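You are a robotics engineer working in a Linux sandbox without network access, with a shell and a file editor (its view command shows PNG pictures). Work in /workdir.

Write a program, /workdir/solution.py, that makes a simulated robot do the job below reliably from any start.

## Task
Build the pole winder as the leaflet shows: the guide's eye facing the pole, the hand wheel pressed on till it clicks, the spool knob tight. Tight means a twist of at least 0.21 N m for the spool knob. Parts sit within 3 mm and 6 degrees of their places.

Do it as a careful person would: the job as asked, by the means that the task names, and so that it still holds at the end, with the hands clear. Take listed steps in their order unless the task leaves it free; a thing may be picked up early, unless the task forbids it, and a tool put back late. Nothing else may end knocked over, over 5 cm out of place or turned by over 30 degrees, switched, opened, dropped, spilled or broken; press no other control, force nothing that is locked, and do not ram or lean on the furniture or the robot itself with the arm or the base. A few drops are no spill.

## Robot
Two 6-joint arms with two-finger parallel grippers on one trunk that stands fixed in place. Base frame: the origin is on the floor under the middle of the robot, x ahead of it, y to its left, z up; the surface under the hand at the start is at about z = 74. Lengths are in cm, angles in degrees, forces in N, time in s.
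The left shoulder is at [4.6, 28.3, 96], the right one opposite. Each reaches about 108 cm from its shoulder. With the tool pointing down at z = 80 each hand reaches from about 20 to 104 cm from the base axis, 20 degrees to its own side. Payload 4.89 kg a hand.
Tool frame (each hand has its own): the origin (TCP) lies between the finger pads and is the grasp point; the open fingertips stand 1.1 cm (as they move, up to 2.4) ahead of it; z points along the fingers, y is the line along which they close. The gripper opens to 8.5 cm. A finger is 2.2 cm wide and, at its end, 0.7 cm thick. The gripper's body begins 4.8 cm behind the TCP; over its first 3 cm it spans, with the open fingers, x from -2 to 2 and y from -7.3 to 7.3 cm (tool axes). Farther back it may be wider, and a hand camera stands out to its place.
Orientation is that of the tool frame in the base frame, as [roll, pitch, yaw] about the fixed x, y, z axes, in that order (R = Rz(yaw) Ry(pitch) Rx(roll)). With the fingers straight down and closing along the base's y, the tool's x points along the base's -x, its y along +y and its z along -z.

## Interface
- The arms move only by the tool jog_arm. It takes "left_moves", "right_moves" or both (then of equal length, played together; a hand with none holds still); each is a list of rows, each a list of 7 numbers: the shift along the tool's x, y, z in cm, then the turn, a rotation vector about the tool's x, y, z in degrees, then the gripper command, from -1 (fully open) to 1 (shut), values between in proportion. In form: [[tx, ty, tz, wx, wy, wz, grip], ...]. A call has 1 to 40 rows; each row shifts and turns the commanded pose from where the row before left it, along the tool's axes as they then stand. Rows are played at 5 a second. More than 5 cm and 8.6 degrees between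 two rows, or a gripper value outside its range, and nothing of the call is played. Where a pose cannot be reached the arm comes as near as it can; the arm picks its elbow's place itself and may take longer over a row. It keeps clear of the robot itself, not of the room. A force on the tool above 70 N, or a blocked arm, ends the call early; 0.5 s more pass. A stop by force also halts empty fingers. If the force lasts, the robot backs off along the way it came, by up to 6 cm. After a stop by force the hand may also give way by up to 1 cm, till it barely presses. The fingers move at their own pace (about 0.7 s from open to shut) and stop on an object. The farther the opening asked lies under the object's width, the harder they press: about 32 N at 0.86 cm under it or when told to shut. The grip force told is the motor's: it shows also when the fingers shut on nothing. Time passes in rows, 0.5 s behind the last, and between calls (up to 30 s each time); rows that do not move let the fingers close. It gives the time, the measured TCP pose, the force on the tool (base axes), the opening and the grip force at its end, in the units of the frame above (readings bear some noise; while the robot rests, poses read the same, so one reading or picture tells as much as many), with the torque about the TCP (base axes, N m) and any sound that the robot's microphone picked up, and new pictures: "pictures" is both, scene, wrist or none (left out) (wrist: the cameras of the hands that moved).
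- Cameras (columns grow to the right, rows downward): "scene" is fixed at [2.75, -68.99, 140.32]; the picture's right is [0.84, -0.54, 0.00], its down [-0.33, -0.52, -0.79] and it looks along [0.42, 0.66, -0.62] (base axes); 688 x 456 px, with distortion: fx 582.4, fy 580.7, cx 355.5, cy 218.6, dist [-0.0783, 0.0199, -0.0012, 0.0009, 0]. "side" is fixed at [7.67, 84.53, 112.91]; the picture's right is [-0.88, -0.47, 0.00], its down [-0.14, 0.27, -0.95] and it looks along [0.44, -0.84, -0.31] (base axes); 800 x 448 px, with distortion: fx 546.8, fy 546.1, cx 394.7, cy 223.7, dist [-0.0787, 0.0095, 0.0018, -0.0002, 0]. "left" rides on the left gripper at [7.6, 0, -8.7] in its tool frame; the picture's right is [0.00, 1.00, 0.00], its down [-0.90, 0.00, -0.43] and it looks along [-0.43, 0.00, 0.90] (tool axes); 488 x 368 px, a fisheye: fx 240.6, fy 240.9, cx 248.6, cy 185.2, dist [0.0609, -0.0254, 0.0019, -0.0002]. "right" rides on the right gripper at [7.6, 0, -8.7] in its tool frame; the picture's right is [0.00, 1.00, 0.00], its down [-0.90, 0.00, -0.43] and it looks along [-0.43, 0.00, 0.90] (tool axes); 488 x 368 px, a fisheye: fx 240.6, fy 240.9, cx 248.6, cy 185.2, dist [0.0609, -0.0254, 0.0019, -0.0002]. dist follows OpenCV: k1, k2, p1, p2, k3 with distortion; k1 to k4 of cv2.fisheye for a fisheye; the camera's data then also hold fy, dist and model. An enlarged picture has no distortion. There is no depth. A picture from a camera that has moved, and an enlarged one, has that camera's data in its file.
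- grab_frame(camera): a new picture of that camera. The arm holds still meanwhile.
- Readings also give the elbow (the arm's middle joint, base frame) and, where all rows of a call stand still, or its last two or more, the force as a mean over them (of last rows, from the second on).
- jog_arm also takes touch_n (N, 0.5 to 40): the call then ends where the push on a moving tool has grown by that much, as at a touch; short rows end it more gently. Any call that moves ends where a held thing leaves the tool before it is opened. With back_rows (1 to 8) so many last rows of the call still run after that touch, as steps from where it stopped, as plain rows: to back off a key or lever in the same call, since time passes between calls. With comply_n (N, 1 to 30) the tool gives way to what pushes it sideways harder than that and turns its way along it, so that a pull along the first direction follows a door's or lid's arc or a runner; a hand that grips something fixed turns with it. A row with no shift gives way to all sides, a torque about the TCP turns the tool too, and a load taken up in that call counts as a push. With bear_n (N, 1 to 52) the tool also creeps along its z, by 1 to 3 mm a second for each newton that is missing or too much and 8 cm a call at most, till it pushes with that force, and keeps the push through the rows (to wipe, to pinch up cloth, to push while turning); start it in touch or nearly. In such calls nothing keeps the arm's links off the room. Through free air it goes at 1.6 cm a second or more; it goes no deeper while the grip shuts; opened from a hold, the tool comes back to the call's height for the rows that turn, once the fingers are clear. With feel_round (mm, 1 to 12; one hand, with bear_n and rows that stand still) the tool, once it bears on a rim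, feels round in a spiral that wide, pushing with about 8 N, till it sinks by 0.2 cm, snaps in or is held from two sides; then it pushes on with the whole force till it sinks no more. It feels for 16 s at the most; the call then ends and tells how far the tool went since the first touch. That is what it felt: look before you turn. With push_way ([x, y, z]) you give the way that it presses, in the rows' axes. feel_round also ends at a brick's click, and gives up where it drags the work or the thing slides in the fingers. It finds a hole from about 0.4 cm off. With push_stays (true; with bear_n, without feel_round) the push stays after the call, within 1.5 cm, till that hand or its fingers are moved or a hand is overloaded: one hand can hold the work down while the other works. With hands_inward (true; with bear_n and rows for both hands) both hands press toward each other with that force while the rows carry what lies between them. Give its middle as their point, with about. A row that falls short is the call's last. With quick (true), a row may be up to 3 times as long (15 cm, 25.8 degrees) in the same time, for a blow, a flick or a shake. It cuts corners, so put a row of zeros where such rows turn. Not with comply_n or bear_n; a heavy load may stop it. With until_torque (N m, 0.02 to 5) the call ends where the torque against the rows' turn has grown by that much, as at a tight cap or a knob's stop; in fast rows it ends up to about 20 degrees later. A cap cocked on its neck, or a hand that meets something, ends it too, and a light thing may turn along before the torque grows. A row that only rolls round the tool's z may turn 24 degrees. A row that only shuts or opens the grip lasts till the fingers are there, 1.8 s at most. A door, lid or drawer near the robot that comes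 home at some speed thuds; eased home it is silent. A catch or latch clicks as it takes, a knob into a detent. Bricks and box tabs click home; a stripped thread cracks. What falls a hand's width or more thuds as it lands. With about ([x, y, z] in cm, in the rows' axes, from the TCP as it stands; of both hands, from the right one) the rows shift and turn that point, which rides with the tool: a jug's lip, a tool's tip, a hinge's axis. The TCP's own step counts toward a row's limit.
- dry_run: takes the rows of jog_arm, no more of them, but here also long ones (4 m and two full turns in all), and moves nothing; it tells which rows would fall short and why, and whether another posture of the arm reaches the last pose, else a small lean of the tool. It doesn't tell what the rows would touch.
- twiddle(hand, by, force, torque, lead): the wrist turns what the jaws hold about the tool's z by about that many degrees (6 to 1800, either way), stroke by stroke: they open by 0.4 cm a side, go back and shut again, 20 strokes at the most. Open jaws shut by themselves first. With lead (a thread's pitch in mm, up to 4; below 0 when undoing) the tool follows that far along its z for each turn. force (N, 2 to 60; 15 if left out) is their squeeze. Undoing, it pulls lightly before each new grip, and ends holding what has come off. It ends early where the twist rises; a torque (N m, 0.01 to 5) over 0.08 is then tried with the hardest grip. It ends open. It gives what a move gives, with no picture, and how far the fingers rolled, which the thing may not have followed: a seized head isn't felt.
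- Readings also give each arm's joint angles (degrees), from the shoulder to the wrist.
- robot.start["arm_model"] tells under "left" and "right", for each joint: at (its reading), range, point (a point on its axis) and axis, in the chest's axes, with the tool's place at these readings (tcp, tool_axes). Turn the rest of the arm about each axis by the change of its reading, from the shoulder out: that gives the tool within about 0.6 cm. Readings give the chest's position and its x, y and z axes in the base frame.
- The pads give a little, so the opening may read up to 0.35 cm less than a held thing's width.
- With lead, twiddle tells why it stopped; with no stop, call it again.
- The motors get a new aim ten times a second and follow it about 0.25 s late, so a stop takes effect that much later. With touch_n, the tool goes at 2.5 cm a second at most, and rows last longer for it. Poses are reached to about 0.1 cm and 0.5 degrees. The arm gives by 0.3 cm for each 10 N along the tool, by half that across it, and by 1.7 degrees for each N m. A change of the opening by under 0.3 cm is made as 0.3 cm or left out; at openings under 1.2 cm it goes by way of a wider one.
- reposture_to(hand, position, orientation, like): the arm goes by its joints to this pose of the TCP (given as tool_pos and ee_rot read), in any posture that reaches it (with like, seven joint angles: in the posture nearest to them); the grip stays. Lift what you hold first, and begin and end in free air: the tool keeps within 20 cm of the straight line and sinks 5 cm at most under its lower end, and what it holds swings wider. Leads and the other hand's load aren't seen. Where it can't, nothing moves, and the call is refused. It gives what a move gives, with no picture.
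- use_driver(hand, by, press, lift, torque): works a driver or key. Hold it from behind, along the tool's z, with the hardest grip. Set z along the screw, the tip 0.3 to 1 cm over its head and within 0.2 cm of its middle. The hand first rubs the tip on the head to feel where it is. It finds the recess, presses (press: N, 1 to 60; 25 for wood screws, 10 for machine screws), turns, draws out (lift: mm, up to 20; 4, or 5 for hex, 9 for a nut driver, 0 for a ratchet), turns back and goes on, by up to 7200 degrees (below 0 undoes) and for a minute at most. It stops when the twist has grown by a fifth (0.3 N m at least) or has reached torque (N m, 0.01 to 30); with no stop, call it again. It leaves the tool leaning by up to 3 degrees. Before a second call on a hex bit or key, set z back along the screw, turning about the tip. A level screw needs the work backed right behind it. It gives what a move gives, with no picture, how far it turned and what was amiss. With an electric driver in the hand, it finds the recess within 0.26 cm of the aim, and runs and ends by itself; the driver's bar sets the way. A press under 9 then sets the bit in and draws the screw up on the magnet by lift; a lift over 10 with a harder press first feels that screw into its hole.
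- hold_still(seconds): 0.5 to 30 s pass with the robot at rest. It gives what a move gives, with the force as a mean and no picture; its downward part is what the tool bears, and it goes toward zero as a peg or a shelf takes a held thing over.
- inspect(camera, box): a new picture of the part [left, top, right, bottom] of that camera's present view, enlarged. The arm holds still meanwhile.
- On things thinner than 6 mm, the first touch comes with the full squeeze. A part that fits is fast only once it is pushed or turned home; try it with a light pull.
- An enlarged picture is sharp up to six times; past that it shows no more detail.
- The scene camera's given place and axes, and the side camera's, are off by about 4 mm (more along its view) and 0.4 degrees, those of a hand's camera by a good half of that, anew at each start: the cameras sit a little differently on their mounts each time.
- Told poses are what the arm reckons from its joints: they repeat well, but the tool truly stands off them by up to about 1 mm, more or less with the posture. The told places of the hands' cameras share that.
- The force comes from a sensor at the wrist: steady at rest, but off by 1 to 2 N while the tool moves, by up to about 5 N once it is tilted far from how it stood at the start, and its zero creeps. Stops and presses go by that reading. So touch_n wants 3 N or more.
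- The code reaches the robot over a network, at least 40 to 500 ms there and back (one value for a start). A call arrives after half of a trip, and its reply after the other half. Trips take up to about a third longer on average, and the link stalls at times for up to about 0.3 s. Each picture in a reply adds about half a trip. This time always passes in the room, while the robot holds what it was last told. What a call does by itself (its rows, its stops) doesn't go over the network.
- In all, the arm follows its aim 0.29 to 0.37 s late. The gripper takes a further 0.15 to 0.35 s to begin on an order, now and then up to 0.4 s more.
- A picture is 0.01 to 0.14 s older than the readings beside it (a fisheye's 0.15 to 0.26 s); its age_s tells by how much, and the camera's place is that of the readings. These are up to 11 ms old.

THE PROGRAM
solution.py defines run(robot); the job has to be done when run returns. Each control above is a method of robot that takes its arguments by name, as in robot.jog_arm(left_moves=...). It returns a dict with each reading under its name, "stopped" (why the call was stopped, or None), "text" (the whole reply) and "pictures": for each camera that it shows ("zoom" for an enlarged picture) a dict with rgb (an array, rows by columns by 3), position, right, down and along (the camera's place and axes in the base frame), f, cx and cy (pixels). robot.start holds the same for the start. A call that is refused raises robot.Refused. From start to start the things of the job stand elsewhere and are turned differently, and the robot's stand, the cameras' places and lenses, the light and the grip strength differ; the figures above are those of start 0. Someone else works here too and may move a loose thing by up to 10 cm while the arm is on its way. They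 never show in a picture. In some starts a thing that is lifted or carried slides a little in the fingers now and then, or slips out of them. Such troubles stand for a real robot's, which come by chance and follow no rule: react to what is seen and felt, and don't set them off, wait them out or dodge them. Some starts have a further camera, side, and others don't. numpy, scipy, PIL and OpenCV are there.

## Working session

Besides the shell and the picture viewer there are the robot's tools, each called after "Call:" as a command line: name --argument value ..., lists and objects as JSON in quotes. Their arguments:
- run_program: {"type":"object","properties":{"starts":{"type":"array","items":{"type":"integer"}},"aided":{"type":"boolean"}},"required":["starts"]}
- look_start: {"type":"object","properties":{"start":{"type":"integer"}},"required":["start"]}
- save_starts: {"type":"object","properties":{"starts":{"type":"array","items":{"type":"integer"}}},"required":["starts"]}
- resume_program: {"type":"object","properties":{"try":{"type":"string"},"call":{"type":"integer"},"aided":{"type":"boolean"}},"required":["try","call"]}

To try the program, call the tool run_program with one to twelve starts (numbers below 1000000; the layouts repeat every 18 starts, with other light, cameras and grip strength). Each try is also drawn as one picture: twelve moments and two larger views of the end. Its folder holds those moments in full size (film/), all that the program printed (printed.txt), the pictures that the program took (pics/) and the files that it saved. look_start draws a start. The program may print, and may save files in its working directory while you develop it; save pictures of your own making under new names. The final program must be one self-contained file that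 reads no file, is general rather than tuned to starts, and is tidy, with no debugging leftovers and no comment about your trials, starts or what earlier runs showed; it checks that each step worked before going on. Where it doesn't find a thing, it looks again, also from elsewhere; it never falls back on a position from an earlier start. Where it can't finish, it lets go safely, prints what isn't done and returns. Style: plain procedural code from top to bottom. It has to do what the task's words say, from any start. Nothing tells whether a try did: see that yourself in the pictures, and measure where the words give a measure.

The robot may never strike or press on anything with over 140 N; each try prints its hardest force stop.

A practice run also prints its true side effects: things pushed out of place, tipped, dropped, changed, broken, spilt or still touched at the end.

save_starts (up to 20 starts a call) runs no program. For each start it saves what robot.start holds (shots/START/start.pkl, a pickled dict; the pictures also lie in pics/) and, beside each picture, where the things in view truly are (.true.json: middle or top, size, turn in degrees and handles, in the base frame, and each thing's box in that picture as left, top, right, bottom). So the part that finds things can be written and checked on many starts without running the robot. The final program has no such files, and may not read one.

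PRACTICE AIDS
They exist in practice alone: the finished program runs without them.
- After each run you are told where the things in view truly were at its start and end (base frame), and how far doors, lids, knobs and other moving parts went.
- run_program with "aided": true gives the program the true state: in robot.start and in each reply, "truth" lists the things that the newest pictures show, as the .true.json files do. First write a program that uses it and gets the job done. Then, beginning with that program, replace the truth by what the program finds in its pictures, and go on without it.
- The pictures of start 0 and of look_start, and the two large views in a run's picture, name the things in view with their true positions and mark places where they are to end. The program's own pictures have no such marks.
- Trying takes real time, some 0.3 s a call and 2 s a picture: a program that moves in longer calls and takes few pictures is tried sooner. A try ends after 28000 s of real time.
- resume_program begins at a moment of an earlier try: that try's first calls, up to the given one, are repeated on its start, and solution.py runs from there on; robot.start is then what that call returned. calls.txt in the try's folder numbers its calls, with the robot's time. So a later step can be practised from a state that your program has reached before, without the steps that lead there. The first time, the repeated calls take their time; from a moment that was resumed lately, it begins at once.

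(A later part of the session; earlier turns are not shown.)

View /workdir/runs/002_start0/pics/001_zoom.png

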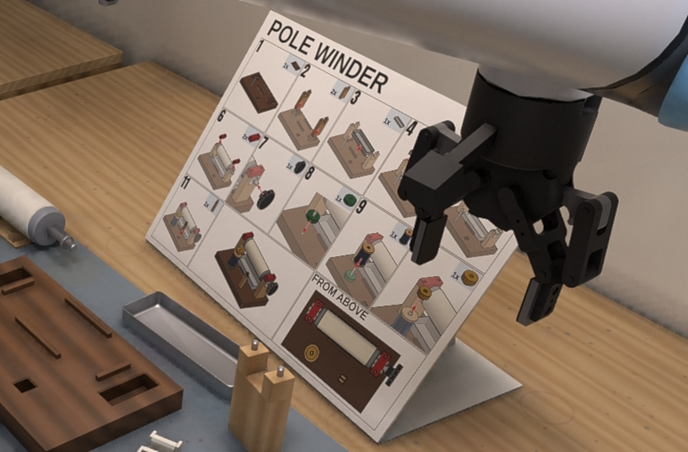

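View /workdir/runs/002_start0/pics/004_zoom.png

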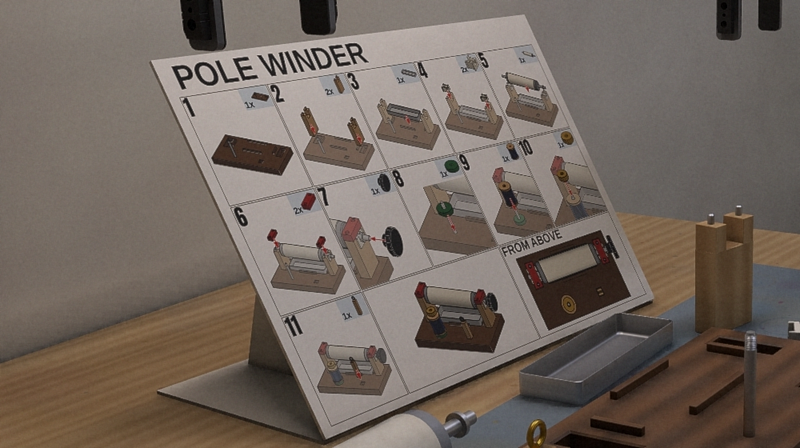

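View /workdir/runs/002_start0/film.png

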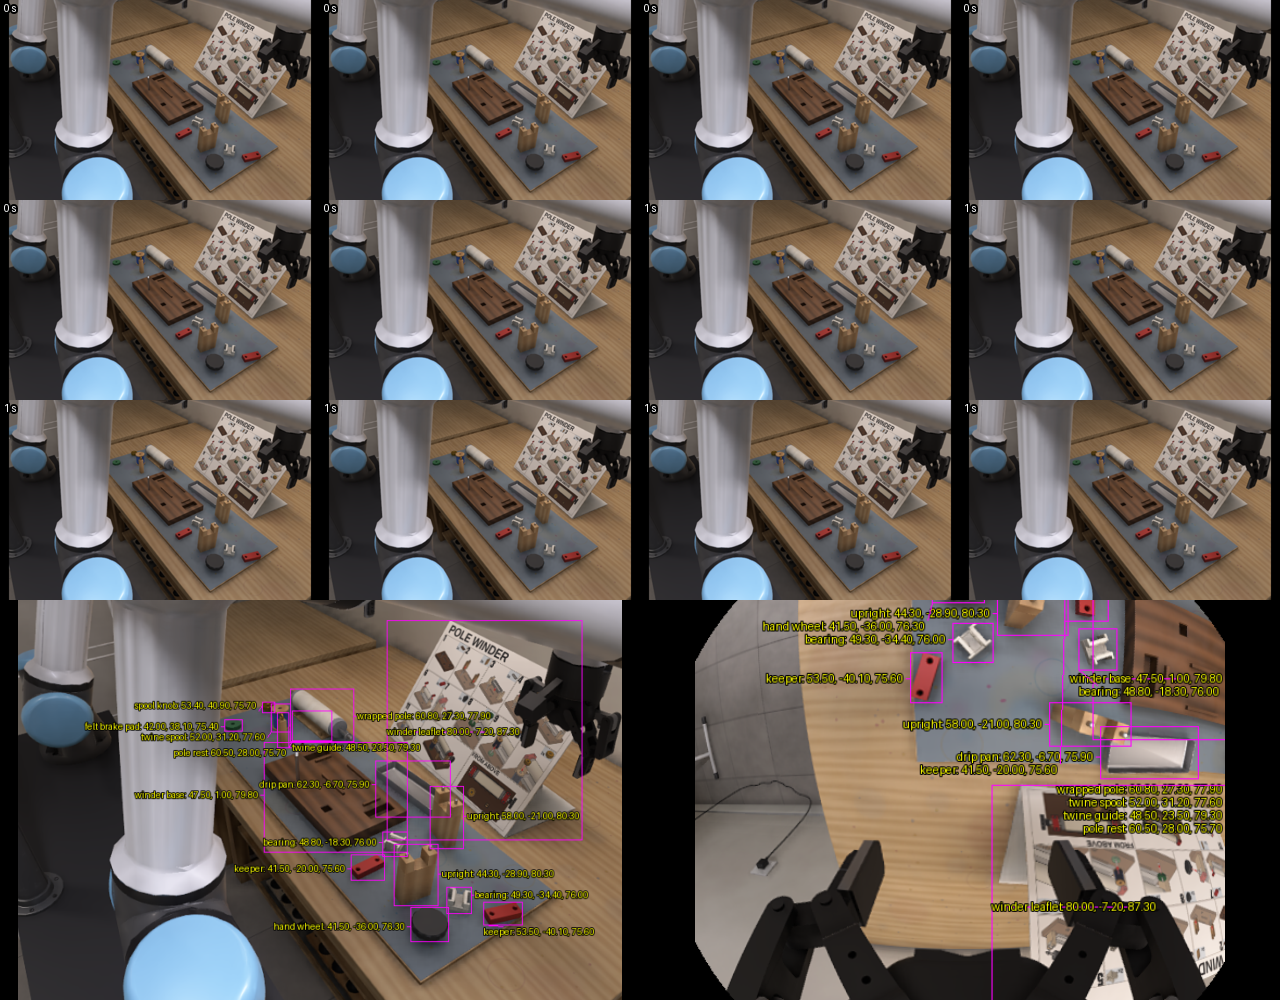

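```bash
cd /workdir; cat > /tmp/a.py <<'EOF'
import pickle, json, numpy as np, cv2, glob
ims=[]
for s in range(18):
    d=pickle.load(open(f'shots/{s}/start.pkl','rb'))
    print(s, list(d['pictures']), d['left_tool_pos'], d['right_tool_pos'], d['chest position'], d['chest axes'][0], np.round(d['pictures']['scene']['position'],1))
    im=d['pictures']['scene']['rgb']
    ims.append(cv2.resize(im,(516,342)))
    th={}
    for f in glob.glob(f'shots/{s}/pics/*.true.json'):
        for t in json.load(open(f))['things']:
            th[(t['name'],tuple(t['centre']))]=t
    if s==0:
        for t in th.values(): print(t)
    print('   ', '; '.join(f"{t['name']} {t['centre']} {t['yaw']}" for k,t in sorted(th.items())))
for k in range(2):
    m=np.vstack([np.hstack(ims[k*9+i*3:k*9+i*3+3]) for i in range(3)])
    cv2.imwrite(f'/tmp/m{k}.png',m[...,::-1])
print({k:(v if k!='rgb' else v.shape) for k,v in d['pictures']['left'].items()})
EOF
python3 /tmp/a.py
cat > solution.py <<'EOF'
import numpy as np, cv2
def run(robot):
    for box in ([192,112,252,150],[240,108,300,146],[285,104,345,142],[205,142,265,180],[255,136,315,174],[300,128,360,166],[225,175,285,213],[280,165,340,203],[325,155,390,195]):
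        pass
    x0,y0,s=185,95,205/800*1.0
    for box in ([195,112,315,180],[260,104,380,172],[220,150,340,218],[290,140,410,208],[230,195,350,263],[300,170,420,238]):
        r=robot.inspect(camera='side',box=box)
        print(r['text'])
EOF
```

```text
0 ['scene', 'right', 'left', 'side'] [67.7, 22.08, 104.79] [62.39, -35.09, 100.1] [-0.03, -0.01, 96.0] [1.0, 0.0004, 0.0] [  2.8 -69.  140.3]
{'name': 'winder base', 'centre': [47.5, 1.0, 79.8], 'size': [29.0, 16.0, 9.9], 'yaw': -90.0, 'tilt': 0, 'foot_top_z': [74.9, 84.8], 'box': [15, -63, 218, 85]}
{'name': 'drip pan', 'centre': [62.3, -6.7, 75.9], 'size': [17.0, 5.6, 2.0], 'yaw': 93.0, 'tilt': 0, 'foot_top_z': [74.9, 76.9], 'box': [42, 76, 133, 127]}
{'name': 'upright', 'centre': [58.0, -21.0, 80.3], 'size': [2.2, 5.6, 10.8], 'yaw': 170.0, 'tilt': 0, 'foot_top_z': [74.9, 85.6], 'box': [-16, 71, 47, 114]}
{'name': 'bearing', 'centre': [48.8, -18.3, 76.0], 'size': [3.0, 3.4, 2.2], 'yaw': 115.0, 'tilt': 0, 'foot_top_z': [74.9, 77.1], 'box': [18, 22, 52, 62]}
{'name': 'keeper', 'centre': [41.5, -20.0, 75.6], 'size': [2.2, 5.6, 1.4], 'yaw': -90.0, 'tilt': 0, 'foot_top_z': [74.9, 76.3], 'box': [12, -14, 51, 35]}
{'name': 'upright', 'centre': [44.3, -28.9, 80.3], 'size': [2.2, 5.6, 10.8], 'yaw': -99.0, 'tilt': 0, 'foot_top_z': [74.9, 85.6], 'box': [-18, 5, 26, 64]}
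{'name': 'bearing', 'centre': [49.3, -34.4, 76.0], 'size': [3.0, 3.4, 2.2], 'yaw': 42.0, 'tilt': 0, 'foot_top_z': [74.9, 77.1], 'box': [-19, 46, 5, 82]}
{'name': 'keeper', 'centre': [53.5, -40.1, 75.6], 'size': [2.2, 5.6, 1.4], 'yaw': -109.0, 'tilt': 0, 'foot_top_z': [74.9, 76.3], 'box': [-26, 69, -5, 105]}
{'name': 'wrapped pole', 'centre': [60.8, 27.3, 77.9], 'size': [5.0, 5.0, 28.5], 'yaw': 0.0, 'tilt': 90, 'foot_top_z': [75.1, 80.7], 'box': [186, 65, 379, 105]}
{'name': 'felt brake pad', 'centre': [42.0, 38.1, 75.4], 'size': [4.0, 4.0, 1.0], 'yaw': -136.0, 'tilt': 0, 'foot_top_z': [74.9, 75.9], 'box': [336, -40, 371, -10]}
{'name': 'twine spool', 'centre': [52.0, 31.2, 77.6], 'size': [4.4, 4.4, 5.5], 'yaw': 59.0, 'tilt': 0, 'foot_top_z': [74.9, 80.4], 'box': [294, 1, 339, 44]}
{'name': 'twine guide', 'centre': [48.5, 23.5, 79.3], 'size': [1.9, 1.6, 8.8], 'yaw': -90.0, 'tilt': 0, 'foot_top_z': [74.9, 83.7], 'box': [255, -19, 272, 7]}
{'name': 'hand wheel', 'centre': [41.5, -36.0, 76.3], 'size': [5.6, 5.6, 2.9], 'yaw': -90.0, 'tilt': 0, 'foot_top_z': [74.9, 77.8]}
{'name': 'spool knob', 'centre': [53.4, 40.9, 75.7], 'size': [3.2, 3.2, 1.7], 'yaw': -128.0, 'tilt': 0, 'foot_top_z': [74.9, 76.6], 'box': [358, 30, 384, 55]}
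{'name': 'pole rest', 'centre': [60.5, 28.0, 75.7], 'size': [15.0, 6.4, 1.7], 'yaw': -90.0, 'tilt': 0, 'foot_top_z': [74.9, 76.6], 'box': [239, 58, 340, 103]}
{'name': 'winder leaflet', 'centre': [80.0, -7.2, 87.3], 'size': [42.0, 19.3, 26.5], 'yaw': -96.0, 'tilt': 0, 'foot_top_z': [74.0, 100.5], 'box': [-34, 125, 212, 350]}
    bearing [48.8, -18.3, 76.0] 115.0; bearing [49.3, -34.4, 76.0] 42.0; drip pan [62.3, -6.7, 75.9] 93.0; felt brake pad [42.0, 38.1, 75.4] -136.0; hand wheel [41.5, -36.0, 76.3] -90.0; keeper [41.5, -20.0, 75.6] -90.0; keeper [53.5, -40.1, 75.6] -109.0; pole rest [60.5, 28.0, 75.7] -90.0; spool knob [53.4, 40.9, 75.7] -128.0; twine guide [48.5, 23.5, 79.3] -90.0; twine spool [52.0, 31.2, 77.6] 59.0; upright [44.3, -28.9, 80.3] -99.0; upright [58.0, -21.0, 80.3] 170.0; winder base [47.5, 1.0, 79.8] -90.0; winder leaflet [80.0, -7.2, 87.3] -96.0; wrapped pole [60.8, 27.3, 77.9] 0.0
1 ['scene', 'right', 'left', 'side'] [66.21, 23.78, 103.07] [64.4, -30.45, 109.87] [0.01, 0.01, 96.0] [1.0, 0.0004, 0.0] [120.3 -45.9 150.9]
    bearing [75.7, -31.8, 76.0] 126.0; bearing [77.0, -15.0, 76.0] -90.0; drip pan [86.5, 2.5, 75.9] -90.0; felt brake pad [58.9, 34.8, 75.1] 36.0; hand wheel [65.4, -35.6, 76.3] 92.0; keeper [66.5, -22.5, 75.6] -90.0; keeper [71.0, -12.7, 75.6] 99.0; pole rest [85.5, 33.0, 75.7] -90.0; spool knob [63.8, 41.4, 75.7] 97.0; twine guide [73.5, 28.5, 79.3] -90.0; twine spool [75.7, 40.7, 77.6] -73.0; upright [75.1, -22.2, 80.3] 56.0; upright [83.0, -14.7, 80.3] -88.0; winder base [72.5, 6.0, 79.8] -90.0; winder board [75.0, 6.0, 74.4] -90.0; wrapped pole [85.8, 32.3, 77.9] 0.0
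2 ['scene', 'right', 'left', 'side'] [59.76, 13.81, 100.45] [60.32, -46.19, 102.92] [-0.0, 0.0, 96.0] [1.0, 0.0004, 0.0] [ 18.2 -49.9 168.5]
    bearing [47.9, -25.9, 76.0] -7.0; bearing [52.6, -16.9, 76.0] 84.0; drip pan [61.7, -2.4, 75.9] -90.0; felt brake pad [41.3, 30.9, 75.4] -97.0; hand wheel [42.0, -37.7, 76.3] 8.0; keeper [45.5, -18.3, 75.6] 52.0; keeper [62.3, -39.0, 75.6] 7.0; pole rest [60.8, 28.1, 75.7] -90.0; spool knob [42.6, 40.5, 75.7] -115.0; twine guide [48.8, 23.7, 79.3] -90.0; twine spool [35.9, 41.0, 77.6] 162.0; upright [51.1, -33.8, 80.3] -104.0; upright [58.8, -16.4, 80.3] -103.0; winder base [47.0, 2.2, 79.8] 87.0; winder board [50.2, 1.2, 74.4] -90.0; wrapped pole [61.1, 27.4, 77.9] 0.0
3 ['scene', 'right', 'left', 'side'] [66.84, 31.14, 101.0] [58.42, -36.31, 109.06] [0.01, 0.0, 96.02] [1.0, -0.0002, 0.0] [104.5  61.5 162. ]
    bearing [58.7, -25.6, 76.0] -133.0; bearing [65.7, -12.3, 76.0] -115.0; drip pan [85.3, -8.9, 75.9] -135.0; felt brake pad [84.0, 26.6, 75.4] 117.0; hand wheel [52.2, -20.8, 76.3] 32.0; keeper [44.6, -22.5, 75.6] 30.0; keeper [61.3, -7.7, 75.6] -62.0; spool knob [97.6, 40.2, 75.7] -49.0; twine guide [94.5, 18.6, 79.3] -135.0; twine spool [104.6, 33.5, 77.6] -20.0; upright [61.0, -19.3, 80.3] 77.0; upright [70.7, -16.7, 80.3] -160.0; winder base [77.9, 3.4, 79.8] -135.0; winder board [79.6, 1.7, 74.4] -135.0; wrapped pole [105.9, 12.5, 77.9] -45.0
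4 ['scene', 'right', 'left', 'side'] [65.04, 37.04, 107.09] [61.15, -23.8, 105.56] [-0.01, -0.01, 96.01] [1.0, 0.0, 0.0] [ 28.9  80.3 149. ]
    bearing [50.4, -11.7, 76.0] -81.0; bearing [53.9, -23.3, 76.0] 39.0; drip pan [62.0, 8.1, 75.9] -90.0; felt brake pad [52.7, 43.3, 75.4] 104.0; hand wheel [44.1, -17.1, 76.3] -6.0; keeper [42.1, -9.5, 75.6] -90.0; keeper [49.7, -29.4, 75.6] -117.0; pole rest [60.8, 38.5, 75.7] -90.0; spool knob [44.4, 48.9, 75.7] 128.0; twine guide [48.8, 34.0, 79.3] -90.0; twine spool [36.2, 48.8, 77.6] 133.0; upright [41.5, -30.1, 80.3] 42.0; upright [59.2, -12.3, 80.3] -45.0; winder base [47.9, 11.5, 79.8] -90.0; winder leaflet [83.2, 4.9, 87.3] -106.0; wrapped pole [61.1, 37.8, 77.9] 0.0
5 ['scene', 'right', 'left', 'side'] [63.51, 12.76, 100.88] [66.04, -41.94, 101.93] [-0.01, -0.01, 96.01] [1.0, 0.0, 0.0] [   2.  -111.4  161. ]
    bearing [42.4, -26.4, 76.0] 100.0; bearing [45.7, -15.8, 76.0] 149.0; drip pan [50.2, -3.5, 75.9] -89.0; felt brake pad [23.9, 6.0, 75.1] 9.0; hand wheel [35.1, -26.5, 76.3] 106.0; keeper [34.8, -14.8, 75.6] 145.0; keeper [50.0, -35.6, 75.6] -92.0; pole rest [50.9, 33.2, 75.7] -91.0; spool knob [42.6, 43.2, 75.7] -162.0; twine guide [38.8, 28.8, 79.3] -91.0; twine spool [42.6, 36.1, 77.6] -70.0; upright [41.6, -33.7, 80.3] -79.0; upright [50.1, -16.8, 80.3] -1.0; winder base [37.5, 6.4, 79.8] -91.0; winder leaflet [70.6, 14.1, 87.3] -81.0; wrapped pole [51.2, 32.4, 77.9] -1.0
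6 ['scene', 'right', 'left', 'side'] [49.36, 26.69, 104.89] [54.57, -12.85, 101.09] [-0.01, -0.01, 96.02] [1.0, 0.0, 0.0] [ 90.6 -25.4 160.1]
    bearing [50.0, -8.9, 76.0] -78.0; bearing [52.4, -18.2, 76.0] 63.0; drip pan [56.5, 7.5, 75.9] -90.0; felt brake pad [39.9, 49.1, 75.4] 124.0; hand wheel [41.5, -17.9, 76.3] -96.0; keeper [36.5, -10.0, 75.6] -90.0; keeper [46.0, -25.6, 75.6] -61.0; pole rest [55.5, 38.0, 75.7] -90.0; spool knob [32.3, 44.3, 75.7] 76.0; twine guide [43.5, 33.5, 79.3] -90.0; twine spool [32.1, 33.6, 77.6] 60.0; upright [55.0, -26.5, 80.3] -178.0; upright [55.5, -12.0, 80.3] 0.0; winder base [42.5, 11.0, 79.8] -90.0; winder board [45.0, 11.0, 74.4] -90.0; wrapped pole [55.8, 37.3, 77.9] 0.0
7 ['scene', 'right', 'left', 'side'] [51.51, 22.13, 102.24] [54.3, -25.47, 104.13] [0.02, 0.0, 95.98] [1.0, 0.0, 0.0] [  8.6  77.9 150. ]
    bearing [37.9, -19.5, 76.0] -57.0; bearing [44.2, -12.3, 76.0] -164.0; drip pan [51.5, 7.5, 75.9] -90.0; felt brake pad [25.4, 21.3, 75.4] 79.0; hand wheel [37.7, -30.5, 76.3] -17.0; keeper [31.5, -17.5, 75.6] -90.0; keeper [35.7, -8.6, 75.6] 29.0; pole rest [50.5, 38.0, 75.7] -90.0; spool knob [41.8, 44.1, 75.7] 166.0; twine guide [38.5, 33.5, 79.3] -90.0; twine spool [29.9, 49.9, 77.6] -55.0; upright [50.5, -12.0, 80.3] 0.0; upright [50.8, -28.6, 80.3] 25.0; winder base [37.5, 11.0, 79.8] -90.0; winder board [40.0, 11.0, 74.4] -90.0; wrapped pole [50.8, 37.3, 77.9] 0.0
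8 ['scene', 'right', 'left', 'side'] [54.79, 11.99, 106.29] [66.54, -35.97, 101.12] [0.01, 0.01, 96.01] [1.0, 0.0004, 0.0] [ 91.8 -26.  168.2]
    bearing [44.3, -28.9, 76.0] 32.0; bearing [45.3, -8.7, 76.0] 94.0; drip pan [56.5, 9.2, 75.9] -89.0; felt brake pad [30.6, 8.2, 75.4] -13.0; hand wheel [35.7, -26.8, 76.3] 88.0; keeper [37.6, -10.3, 75.6] -78.0; keeper [44.9, -22.2, 75.6] 127.0; spool knob [30.5, 50.7, 75.7] 99.0; twine guide [43.1, 34.9, 79.3] -89.0; twine spool [40.0, 49.8, 77.6] 21.0; upright [53.5, -26.9, 80.3] 15.0; upright [54.6, -6.5, 80.3] 174.0; winder base [42.5, 12.5, 79.8] -89.0; winder board [45.0, 12.5, 74.4] -89.0; winder leaflet [78.9, 9.3, 87.3] -84.0; wrapped pole [55.3, 38.9, 77.9] 1.0
9 ['scene', 'right', 'left', 'side'] [62.46, 15.51, 104.11] [48.68, -44.87, 106.93] [0.0, -0.01, 96.0] [1.0, 0.0004, 0.0] [ 87.5 -53.6 150.9]
    bearing [35.5, -24.7, 76.0] 172.0; bearing [51.9, -22.7, 76.0] -106.0; drip pan [56.5, -2.5, 75.9] -90.0; felt brake pad [29.6, 18.0, 75.3] 166.0; hand wheel [39.7, -36.1, 76.3] -5.0; keeper [36.5, -20.0, 75.6] -90.0; keeper [40.7, -28.2, 75.6] 6.0; pole rest [55.5, 28.0, 75.7] -90.0; spool knob [29.1, 37.1, 75.2] -20.0; twine guide [43.5, 23.5, 79.3] -90.0; twine spool [35.7, 34.3, 77.6] -173.0; upright [47.4, -33.5, 80.3] -147.0; upright [54.1, -16.3, 80.3] -155.0; winder base [42.5, 1.0, 79.8] -90.0; winder leaflet [77.8, -4.2, 87.3] -94.0; wrapped pole [55.8, 27.3, 77.9] 0.0
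10 ['scene', 'right', 'left', 'side'] [53.68, 16.06, 104.43] [58.11, -33.97, 105.91] [0.01, 0.0, 96.02] [1.0, 0.0004, 0.0] [  5.9 -39.5 163.1]
    bearing [55.7, -34.6, 76.0] 92.0; bearing [59.0, -22.5, 76.0] -73.0; drip pan [66.7, -6.6, 75.9] -92.0; felt brake pad [57.1, 36.5, 75.4] 26.0; hand wheel [64.1, -30.8, 76.3] -110.0; keeper [46.8, -26.1, 75.6] -110.0; keeper [55.1, -29.5, 75.6] -116.0; pole rest [66.6, 23.9, 75.7] -92.0; spool knob [42.2, 26.9, 75.7] 16.0; twine guide [54.5, 19.7, 79.3] -92.0; twine spool [45.3, 37.9, 77.6] 74.0; upright [53.3, -43.1, 80.3] -167.0; upright [65.5, -20.5, 80.3] 73.0; winder base [52.8, -2.7, 79.8] -92.0; winder board [55.3, -2.8, 74.4] -92.0; wrapped pole [66.9, 23.1, 77.9] -2.0
11 ['scene', 'right', 'left', 'side'] [63.51, 43.9, 108.45] [54.57, -12.98, 106.01] [0.0, -0.01, 95.99] [1.0, 0.0, 0.0] [ -3.4  79.6 139.6]
    bearing [41.3, -1.8, 76.0] 94.0; bearing [55.4, -13.2, 76.0] 14.0; drip pan [61.9, 13.5, 75.9] -91.0; felt brake pad [36.4, 42.5, 75.4] 135.0; hand wheel [42.6, -22.6, 76.3] -147.0; keeper [47.1, -5.4, 75.6] -12.0; keeper [49.6, -14.1, 75.6] -38.0; pole rest [61.3, 44.0, 75.7] -91.0; spool knob [42.4, 56.8, 75.7] -154.0; twine guide [49.2, 39.6, 79.3] -91.0; twine spool [53.9, 54.6, 77.6] -105.0; upright [59.6, -21.8, 80.3] 81.0; upright [60.8, -3.9, 80.3] -4.0; winder base [47.9, 17.1, 79.8] -91.0; winder leaflet [83.6, 15.5, 87.3] -89.0; wrapped pole [61.6, 43.2, 77.9] -1.0
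12 ['scene', 'right', 'left', 'side'] [65.66, 24.13, 101.4] [58.0, -27.18, 103.47] [-0.0, 0.01, 96.0] [1.0, 0.0, 0.0] [ 28.4  87.5 142.5]
    bearing [55.3, -11.8, 76.0] 76.0; bearing [57.7, -32.2, 76.0] 11.0; drip pan [66.5, 2.5, 75.9] -90.0; felt brake pad [44.0, 45.1, 75.4] -36.0; hand wheel [50.9, -35.0, 76.3] -113.0; keeper [45.9, -16.6, 75.6] 151.0; keeper [56.4, -21.2, 75.6] -110.0; pole rest [65.5, 33.0, 75.7] -90.0; spool knob [55.8, 45.2, 75.7] -158.0; twine guide [53.5, 28.5, 79.3] -90.0; twine spool [42.0, 34.1, 77.6] -164.0; upright [67.1, -13.3, 80.3] 144.0; upright [67.7, -33.1, 80.3] -54.0; winder base [49.3, 9.0, 79.8] -95.0; winder leaflet [85.0, 16.5, 87.3] -99.0; wrapped pole [65.8, 32.3, 77.9] 0.0
13 ['scene', 'right', 'left', 'side'] [55.45, 8.23, 101.26] [52.78, -40.49, 100.0] [-0.01, 0.01, 96.0] [1.0, 0.0004, 0.0] [ -2.1 -65.2 138.1]
    bearing [56.7, -19.2, 76.0] -89.0; bearing [61.6, -38.5, 76.0] -113.0; drip pan [67.0, -8.0, 75.9] 105.0; felt brake pad [39.0, 18.9, 75.3] -137.0; hand wheel [45.0, -37.7, 76.3] 164.0; keeper [46.2, -19.3, 75.6] -89.0; keeper [49.0, -29.1, 75.6] -127.0; pole rest [64.7, 28.8, 75.7] -89.0; spool knob [44.0, 39.7, 75.7] -14.0; twine guide [52.8, 24.2, 79.3] -89.0; twine spool [55.1, 31.2, 77.6] 116.0; upright [61.4, -32.1, 80.3] 137.0; upright [61.5, -22.1, 80.3] -8.0; winder base [52.0, 1.7, 79.8] -89.0; winder board [54.5, 1.7, 74.4] -89.0; wrapped pole [65.1, 28.1, 77.9] 1.0
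14 ['scene', 'right', 'left', 'side'] [52.62, 19.32, 105.82] [59.89, -24.33, 99.86] [0.0, 0.02, 96.0] [1.0, 0.0, 0.0] [  1.9 102.3 175.9]
    bearing [53.3, -8.4, 76.0] 6.0; bearing [60.4, -19.7, 76.0] -146.0; drip pan [66.5, 7.5, 75.9] -90.0; felt brake pad [39.4, 18.2, 75.2] 120.0; hand wheel [47.1, -22.6, 76.3] 77.0; keeper [46.9, -12.7, 75.6] 56.0; keeper [66.9, -23.8, 75.6] -27.0; pole rest [65.5, 38.0, 75.7] -90.0; spool knob [53.7, 51.3, 75.7] -113.0; twine guide [53.5, 33.5, 79.3] -90.0; twine spool [56.1, 42.7, 77.6] -94.0; upright [54.2, -25.1, 80.3] -149.0; upright [61.9, -10.8, 80.3] 60.0; winder base [52.5, 11.0, 79.8] -90.0; winder board [55.0, 11.0, 74.4] -90.0; wrapped pole [65.8, 37.3, 77.9] 0.0
15 ['scene', 'right', 'left', 'side'] [58.96, 28.68, 100.34] [60.47, -27.62, 110.19] [0.0, -0.0, 95.99] [1.0, 0.0, 0.0] [-21.1  96.2 154.9]
    bearing [49.5, -14.5, 76.0] -117.0; bearing [55.6, -12.5, 76.0] 91.0; drip pan [61.5, 7.5, 75.9] -90.0; felt brake pad [49.8, 48.0, 75.4] 107.0; hand wheel [49.4, -29.3, 76.3] -106.0; keeper [40.9, -23.4, 75.6] -114.0; keeper [44.0, -11.6, 75.6] -177.0; pole rest [60.5, 38.0, 75.7] -90.0; spool knob [42.9, 41.6, 75.7] -36.0; twine guide [48.5, 33.5, 79.3] -90.0; twine spool [39.2, 50.0, 77.6] 153.0; upright [58.2, -29.5, 80.3] 128.0; upright [60.5, -12.0, 80.3] 0.0; winder base [43.5, 10.6, 79.8] -67.0; winder leaflet [82.5, 17.1, 87.3] -78.0; wrapped pole [60.8, 37.3, 77.9] 0.0
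16 ['scene', 'right', 'left', 'side'] [53.38, 17.05, 110.08] [65.9, -28.93, 106.26] [0.01, 0.01, 96.02] [1.0, 0.0004, 0.0] [ 30.1  93.9 141.2]
    bearing [44.5, -9.0, 76.0] -24.0; bearing [51.5, -15.9, 76.0] 73.0; drip pan [51.4, 6.3, 75.9] -92.0; felt brake pad [25.0, 19.6, 75.3] -78.0; hand wheel [32.1, -30.6, 76.3] -93.0; keeper [30.9, -10.6, 75.6] -92.0; keeper [35.6, -21.3, 75.6] 25.0; spool knob [24.7, 36.8, 75.2] 19.0; twine guide [39.2, 32.7, 79.3] -92.0; twine spool [37.5, 50.0, 77.6] 164.0; upright [38.1, -12.0, 80.3] -160.0; upright [49.2, -30.4, 80.3] -2.0; winder base [38.2, 15.0, 79.8] 88.0; winder board [40.0, 10.1, 74.4] -92.0; winder leaflet [71.2, 21.1, 87.3] -98.0; wrapped pole [51.6, 36.1, 77.9] -2.0
17 ['scene', 'right', 'left', 'side'] [60.81, 13.57, 103.6] [51.22, -44.2, 107.35] [0.01, 0.0, 96.0] [1.0, 0.0004, 0.0] [ 73.4 -63.2 162.3]
    bearing [51.6, -40.5, 76.0] 63.0; bearing [57.7, -22.9, 76.0] 8.0; drip pan [62.1, 0.9, 75.9] -106.0; felt brake pad [47.7, 41.7, 75.4] 1.0; hand wheel [43.6, -38.6, 76.3] 162.0; keeper [41.5, -20.0, 75.6] -90.0; keeper [59.3, -40.8, 75.6] 44.0; pole rest [60.5, 28.0, 75.7] -90.0; spool knob [40.9, 36.4, 75.7] 8.0; twine guide [48.5, 23.5, 79.3] -90.0; twine spool [53.2, 30.0, 77.6] 19.0; upright [56.0, -32.8, 80.3] 26.0; upright [62.4, -16.5, 80.3] 142.0; winder base [41.2, -1.2, 79.8] 77.0; winder board [50.0, 1.0, 74.4] -90.0; wrapped pole [60.8, 27.3, 77.9] 0.0
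{'position': array([ 53.24,  13.53, 112.29]), 'right': array([-2.9e-03,  1.0e+00,  2.0e-04]), 'down': array([0.9012, 0.0025, 0.4333]), 'along': array([ 0.4333,  0.0014, -0.9012]), 'f': 240.6, 'cx': 248.6, 'cy': 185.2, 'fy': 240.9, 'dist': array([ 0.0609, -0.0254,  0.0019, -0.0002]), 'model': 'fisheye', 'age_s': 0.182, 'rgb': (368, 488, 3)}
```

Call:
run_program --starts '[0]' --aided true

```text
start 0: the program ran to its end; ended at 1 s after 6 calls; force stops 0; side effects: none; picture: runs/003_start0/film.png
truly, at the start (base frame, cm): winder base middle [47.5, 1.0, 79.8], turned -90.0 degrees; drip pan middle [62.3, -6.7, 75.9], turned 93.0 degrees; upright middle [58.0, -21.0, 80.3], turned 170.0 degrees; bearing middle [48.8, -18.3, 76.0], turned 115.0 degrees; keeper middle [41.5, -20.0, 75.6], turned -90.0 degrees; upright middle [44.3, -28.9, 80.3], turned -99.0 degrees; bearing middle [49.3, -34.4, 76.0], turned 42.0 degrees; keeper middle [53.5, -40.1, 75.6], turned -109.0 degrees; wrapped pole middle [60.8, 27.3, 77.9], turned 0.0 degrees; felt brake pad middle [42.0, 38.1, 75.4], turned -136.0 degrees; twine spool middle [52.0, 31.2, 77.6], turned 59.0 degrees; twine guide middle [48.5, 23.5, 79.3], turned -90.0 degrees; hand wheel middle [41.5, -36.0, 76.3], turned -90.0 degrees; spool knob middle [53.4, 40.9, 75.7], turned -128.0 degrees; pole rest middle [60.5, 28.0, 75.7], turned -90.0 degrees; winder leaflet middle [80.0, -7.2, 87.3], turned -96.0 degrees
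truly, at the end (base frame, cm): winder base middle [47.5, 1.0, 79.8], turned -90.0 degrees; drip pan middle [62.3, -6.7, 75.9], turned 93.0 degrees; upright middle [58.0, -21.0, 80.3], turned 170.0 degrees; bearing middle [48.8, -18.3, 76.0], turned 115.0 degrees; keeper middle [41.5, -20.0, 75.6], turned -90.0 degrees; upright middle [44.3, -28.9, 80.3], turned -99.0 degrees; bearing middle [49.3, -34.4, 76.0], turned 42.0 degrees; keeper middle [53.5, -40.1, 75.6], turned -109.0 degrees; wrapped pole middle [60.8, 27.3, 77.9], turned 0.0 degrees; felt brake pad middle [42.0, 38.1, 75.4], turned -136.0 degrees; twine spool middle [52.0, 31.2, 77.6], turned 59.0 degrees; twine guide middle [48.5, 23.5, 79.3], turned -90.0 degrees; hand wheel middle [41.5, -36.0, 76.3], turned -90.0 degrees; spool knob middle [53.4, 40.9, 75.7], turned -128.0 degrees; pole rest middle [60.5, 28.0, 75.7], turned -90.0 degrees; winder leaflet middle [80.0, -7.2, 87.3], turned -96.0 degrees
6.42 times; it has an f, cx and cy of its own
6.46 times; it has an f, cx and cy of its own
6.50 times; it has an f, cx and cy of its own
6.53 times; it has an f, cx and cy of its own
6.53 times; it has an f, cx and cy of its own
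6.56 times; it has an f, cx and cy of its own
```

```bash
cd /workdir; python3 -c "
import cv2,numpy as np
I=[cv2.imread(f'runs/003_start0/pics/00{i}_zoom.png') for i in range(1,7)]
cv2.imwrite('/tmp/l1.png',np.vstack([np.hstack(I[0:2]),np.hstack(I[2:4]),np.hstack(I[4:6])]))
"
```

```text
(no output)
```

View /tmp/l1.png

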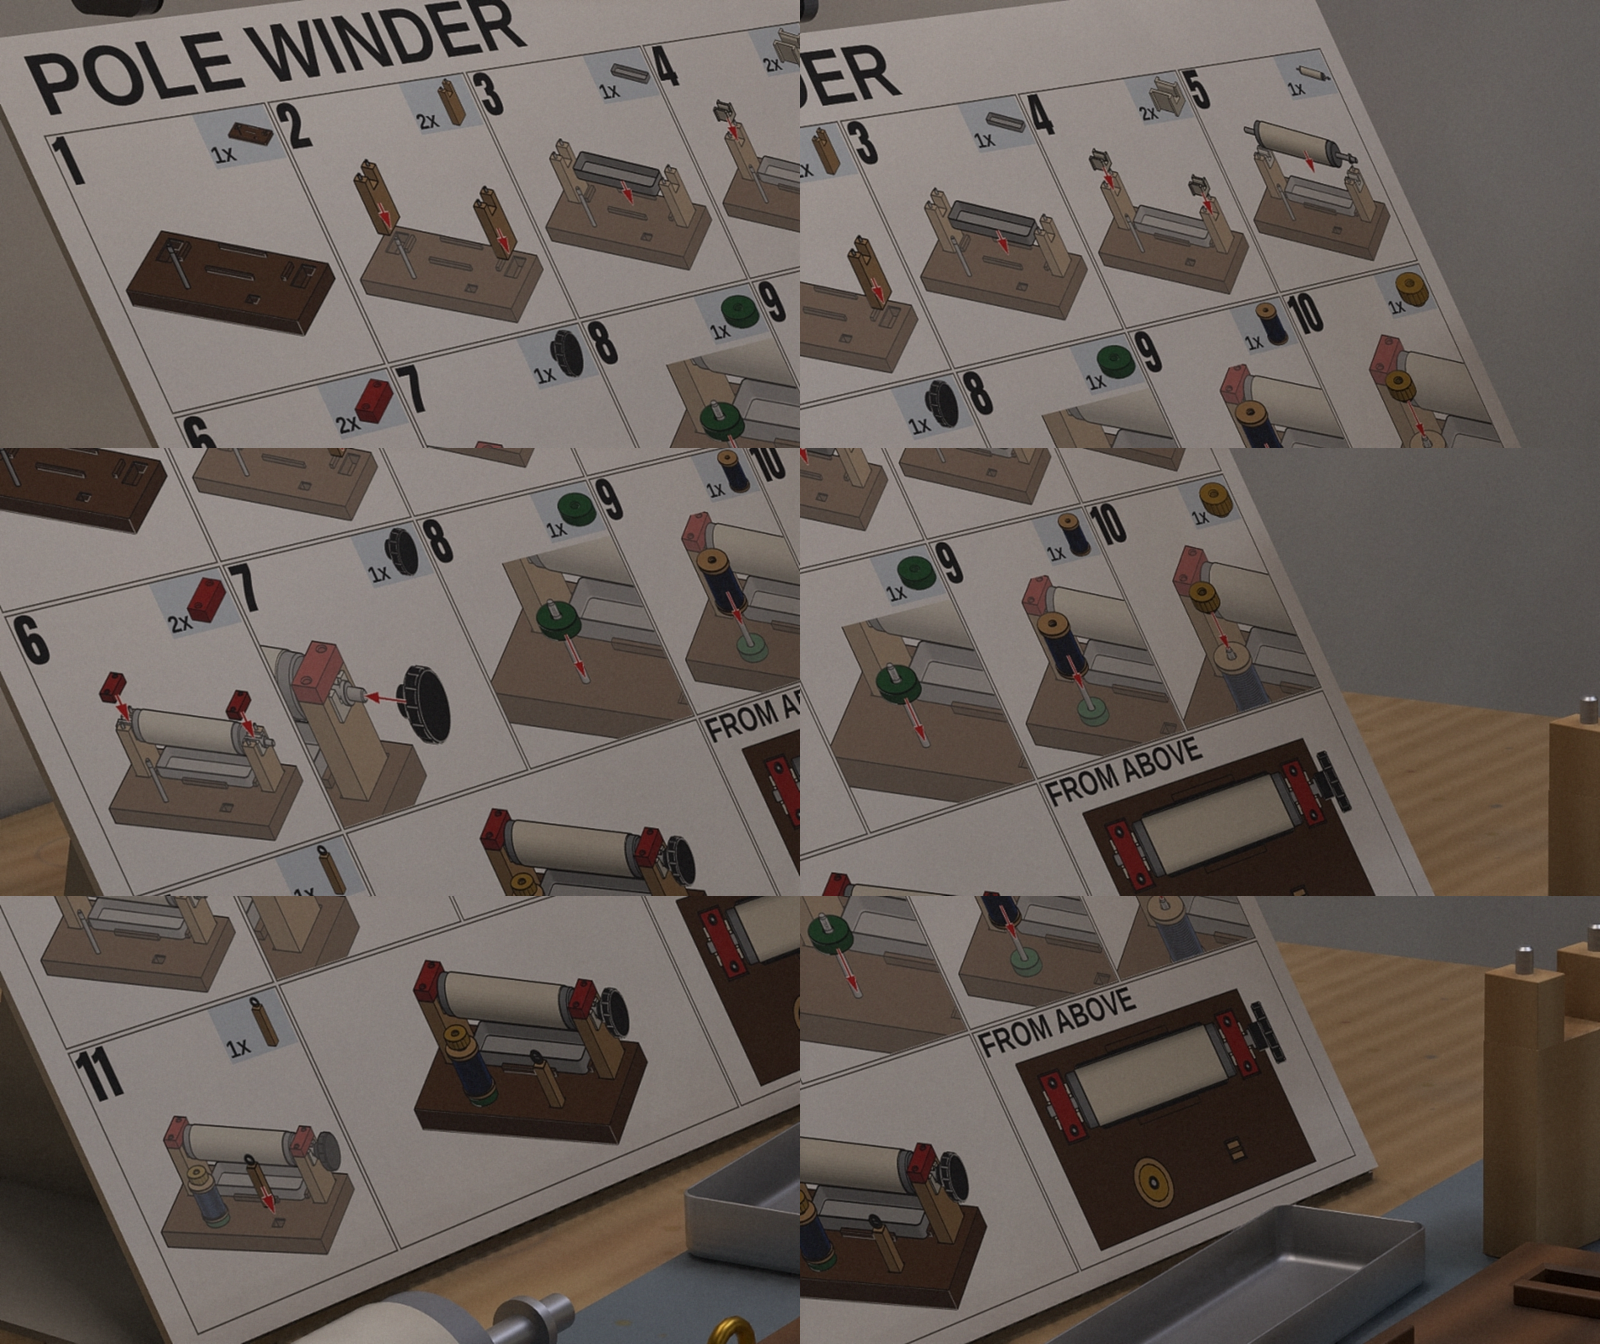

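View /tmp/m0.png

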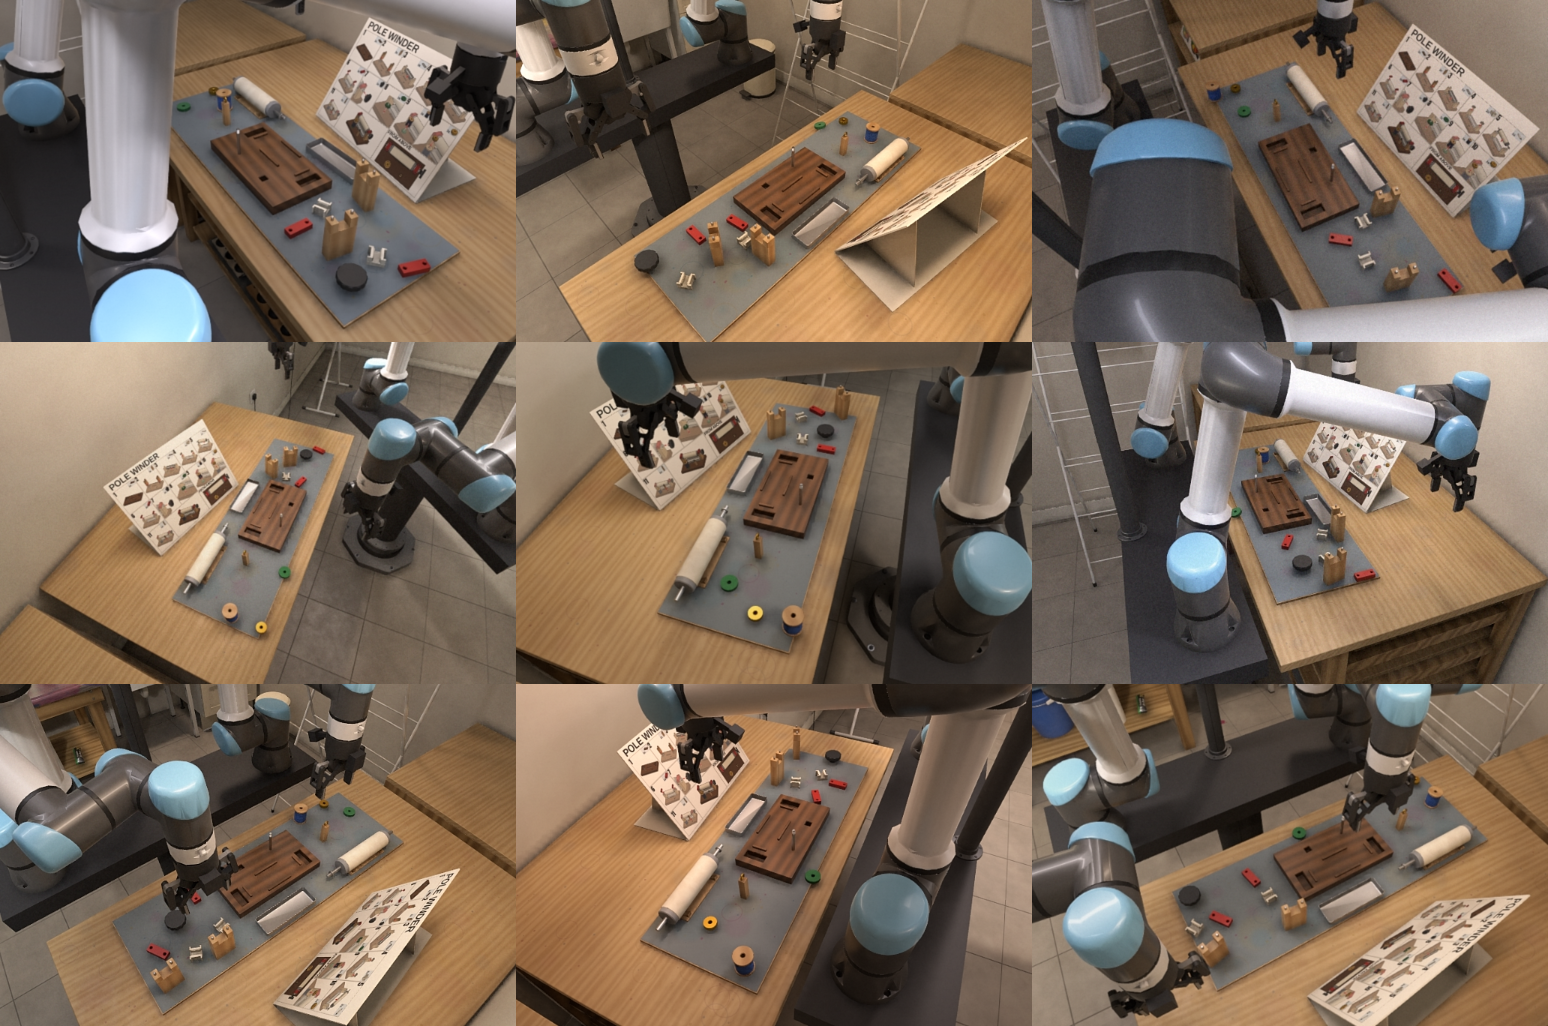

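View /tmp/m1.png

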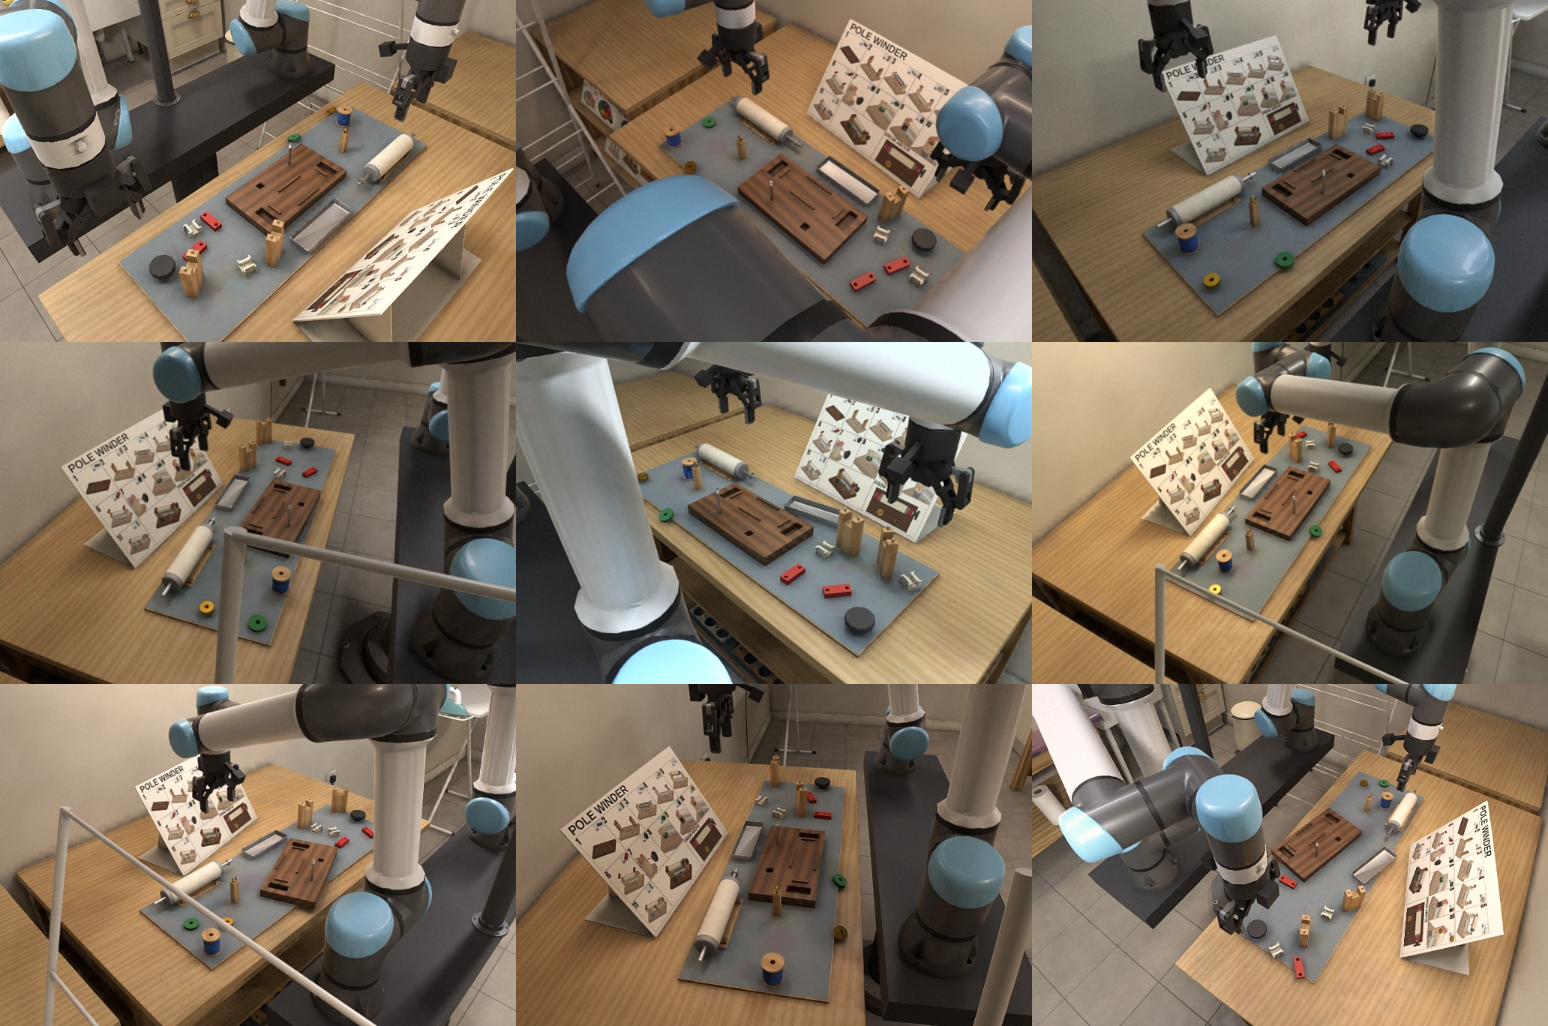

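```bash
mkdir -p /workdir/dev; cd /workdir; cat > dev/xlib.py <<'EOF'
import numpy as np, cv2, time, pickle
from scipy.spatial.transform import Rotation as Rot
S={}
def note(r):
    S['r']=r
    return r
def pose(h):
    r=S['r']
    return np.array(r[h+'_tool_pos'],float), Rot.from_euler('xyz',r[h+'_ee_rot'],degrees=True).as_matrix()
def down(yaw):
    return Rot.from_euler('xyz',[180,0,180+yaw],degrees=True).as_matrix()
def rows_to(p,R,p1,R1,g,step=4.5,turn=8.0):
    w=Rot.from_matrix(R.T@R1).as_rotvec(degrees=True)
    n=max(1,int(np.ceil(np.linalg.norm(p1-p)/step+np.linalg.norm(w)/turn*0)),int(np.ceil(np.linalg.norm(w)/turn)))
    out=[];Rc=R.copy();dR=Rot.from_rotvec(w/n,degrees=True).as_matrix()
    for i in range(n):
        out.append([*(Rc.T@((p1-p)/n)),*(w/n),g]);Rc=Rc@dR
    return [[float(v) for v in r] for r in out]
G={'left':-1,'right':-1}
def go(robot,h,p1,R1=None,g=None,step=4.5,**k):
    p,R=pose(h)
    if R1 is None:R1=R
    if g is not None:G[h]=g
    rows=rows_to(p,R,np.array(p1,float),R1,G[h],step)
    while rows:
        r=note(robot.jog_arm(**{h+'_moves':rows[:40]},**k));rows=rows[40:]
        if r['stopped']:print('STOP',r['stopped']);break
    q,Q=pose(h)
    print(h,'go',np.round(p1,2),'err',np.round(q-p1,2),np.round(Rot.from_matrix(R1.T@Q).as_rotvec(degrees=True),2),'t',r['time'],'F',r[h+'_wrist_force'],r[h+'_joint angles'])
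    return r
CP=np.array([7.6,0,-8.7]); CA=np.array([[0,1,0],[-.903,0,-.43],[-.43,0,.903]])
def fish(h,P):
    p,R=pose(h)
    v=CA@(R.T@(np.array(P)-p)-CP)
    th=np.arctan2(np.hypot(v[0],v[1]),v[2]);d=[0.0609,-0.0254,0.0019,-0.0002]
    td=th*(1+d[0]*th**2+d[1]*th**4+d[2]*th**6+d[3]*th**8)
    return np.array([248.6,185.2])+240.7*td*v[:2]/max(1e-9,np.hypot(v[0],v[1])),np.linalg.norm(v)
def zoom(robot,h,P,half):
    u,d=fish(h,P);s=max(40,240*half/d)
    box=[int(u[0]-s),int(u[1]-s*.754),int(u[0]+s),int(u[1]+s*.754)]
    r=robot.inspect(camera=h,box=box)
    z=r['pictures']['zoom']
    print('zoom',box,r['text'],{k:(np.round(v,4) if k not in('rgb','model') else getattr(v,'shape',v)) for k,v in z.items()})
    return z
def view(robot,h,P,dist,yaw,tilt):
    """camera looks at P from dist; tilt = angle of the view from the vertical"""
    R=down(yaw)@Rot.from_euler('y',-(tilt-15),degrees=True).as_matrix()
    d=R@np.array([-np.sin(np.radians(15)),0,np.cos(np.radians(15))])
    return go(robot,h,np.array(P)-dist*d-R@CP,R)
EOF
cat > dev/e1.py <<'EOF'
def run(robot):
    note(robot.start)
    h='right'
    t0=time.time()
    go(robot,h,[50,-25,104],down(0))
    r=robot.grab_frame(camera=h);print(r['text'],r.keys())
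    for P,half,dist in (([58,-21,85],4,22),([48.8,-18.3,76],3,26),([41.5,-20,76],4,26),([41.5,-36,77],4,26)):
        for yaw,tilt in ((0,0),(0,35),(70,35)):
            view(robot,h,P,dist+(4 if tilt else 0),yaw,tilt)
            zoom(robot,h,P,half)
    print(S['r']['text'])
    print(time.time()-t0)
EOF
cat dev/xlib.py dev/e1.py > solution.py
```

```text
(no output)
```

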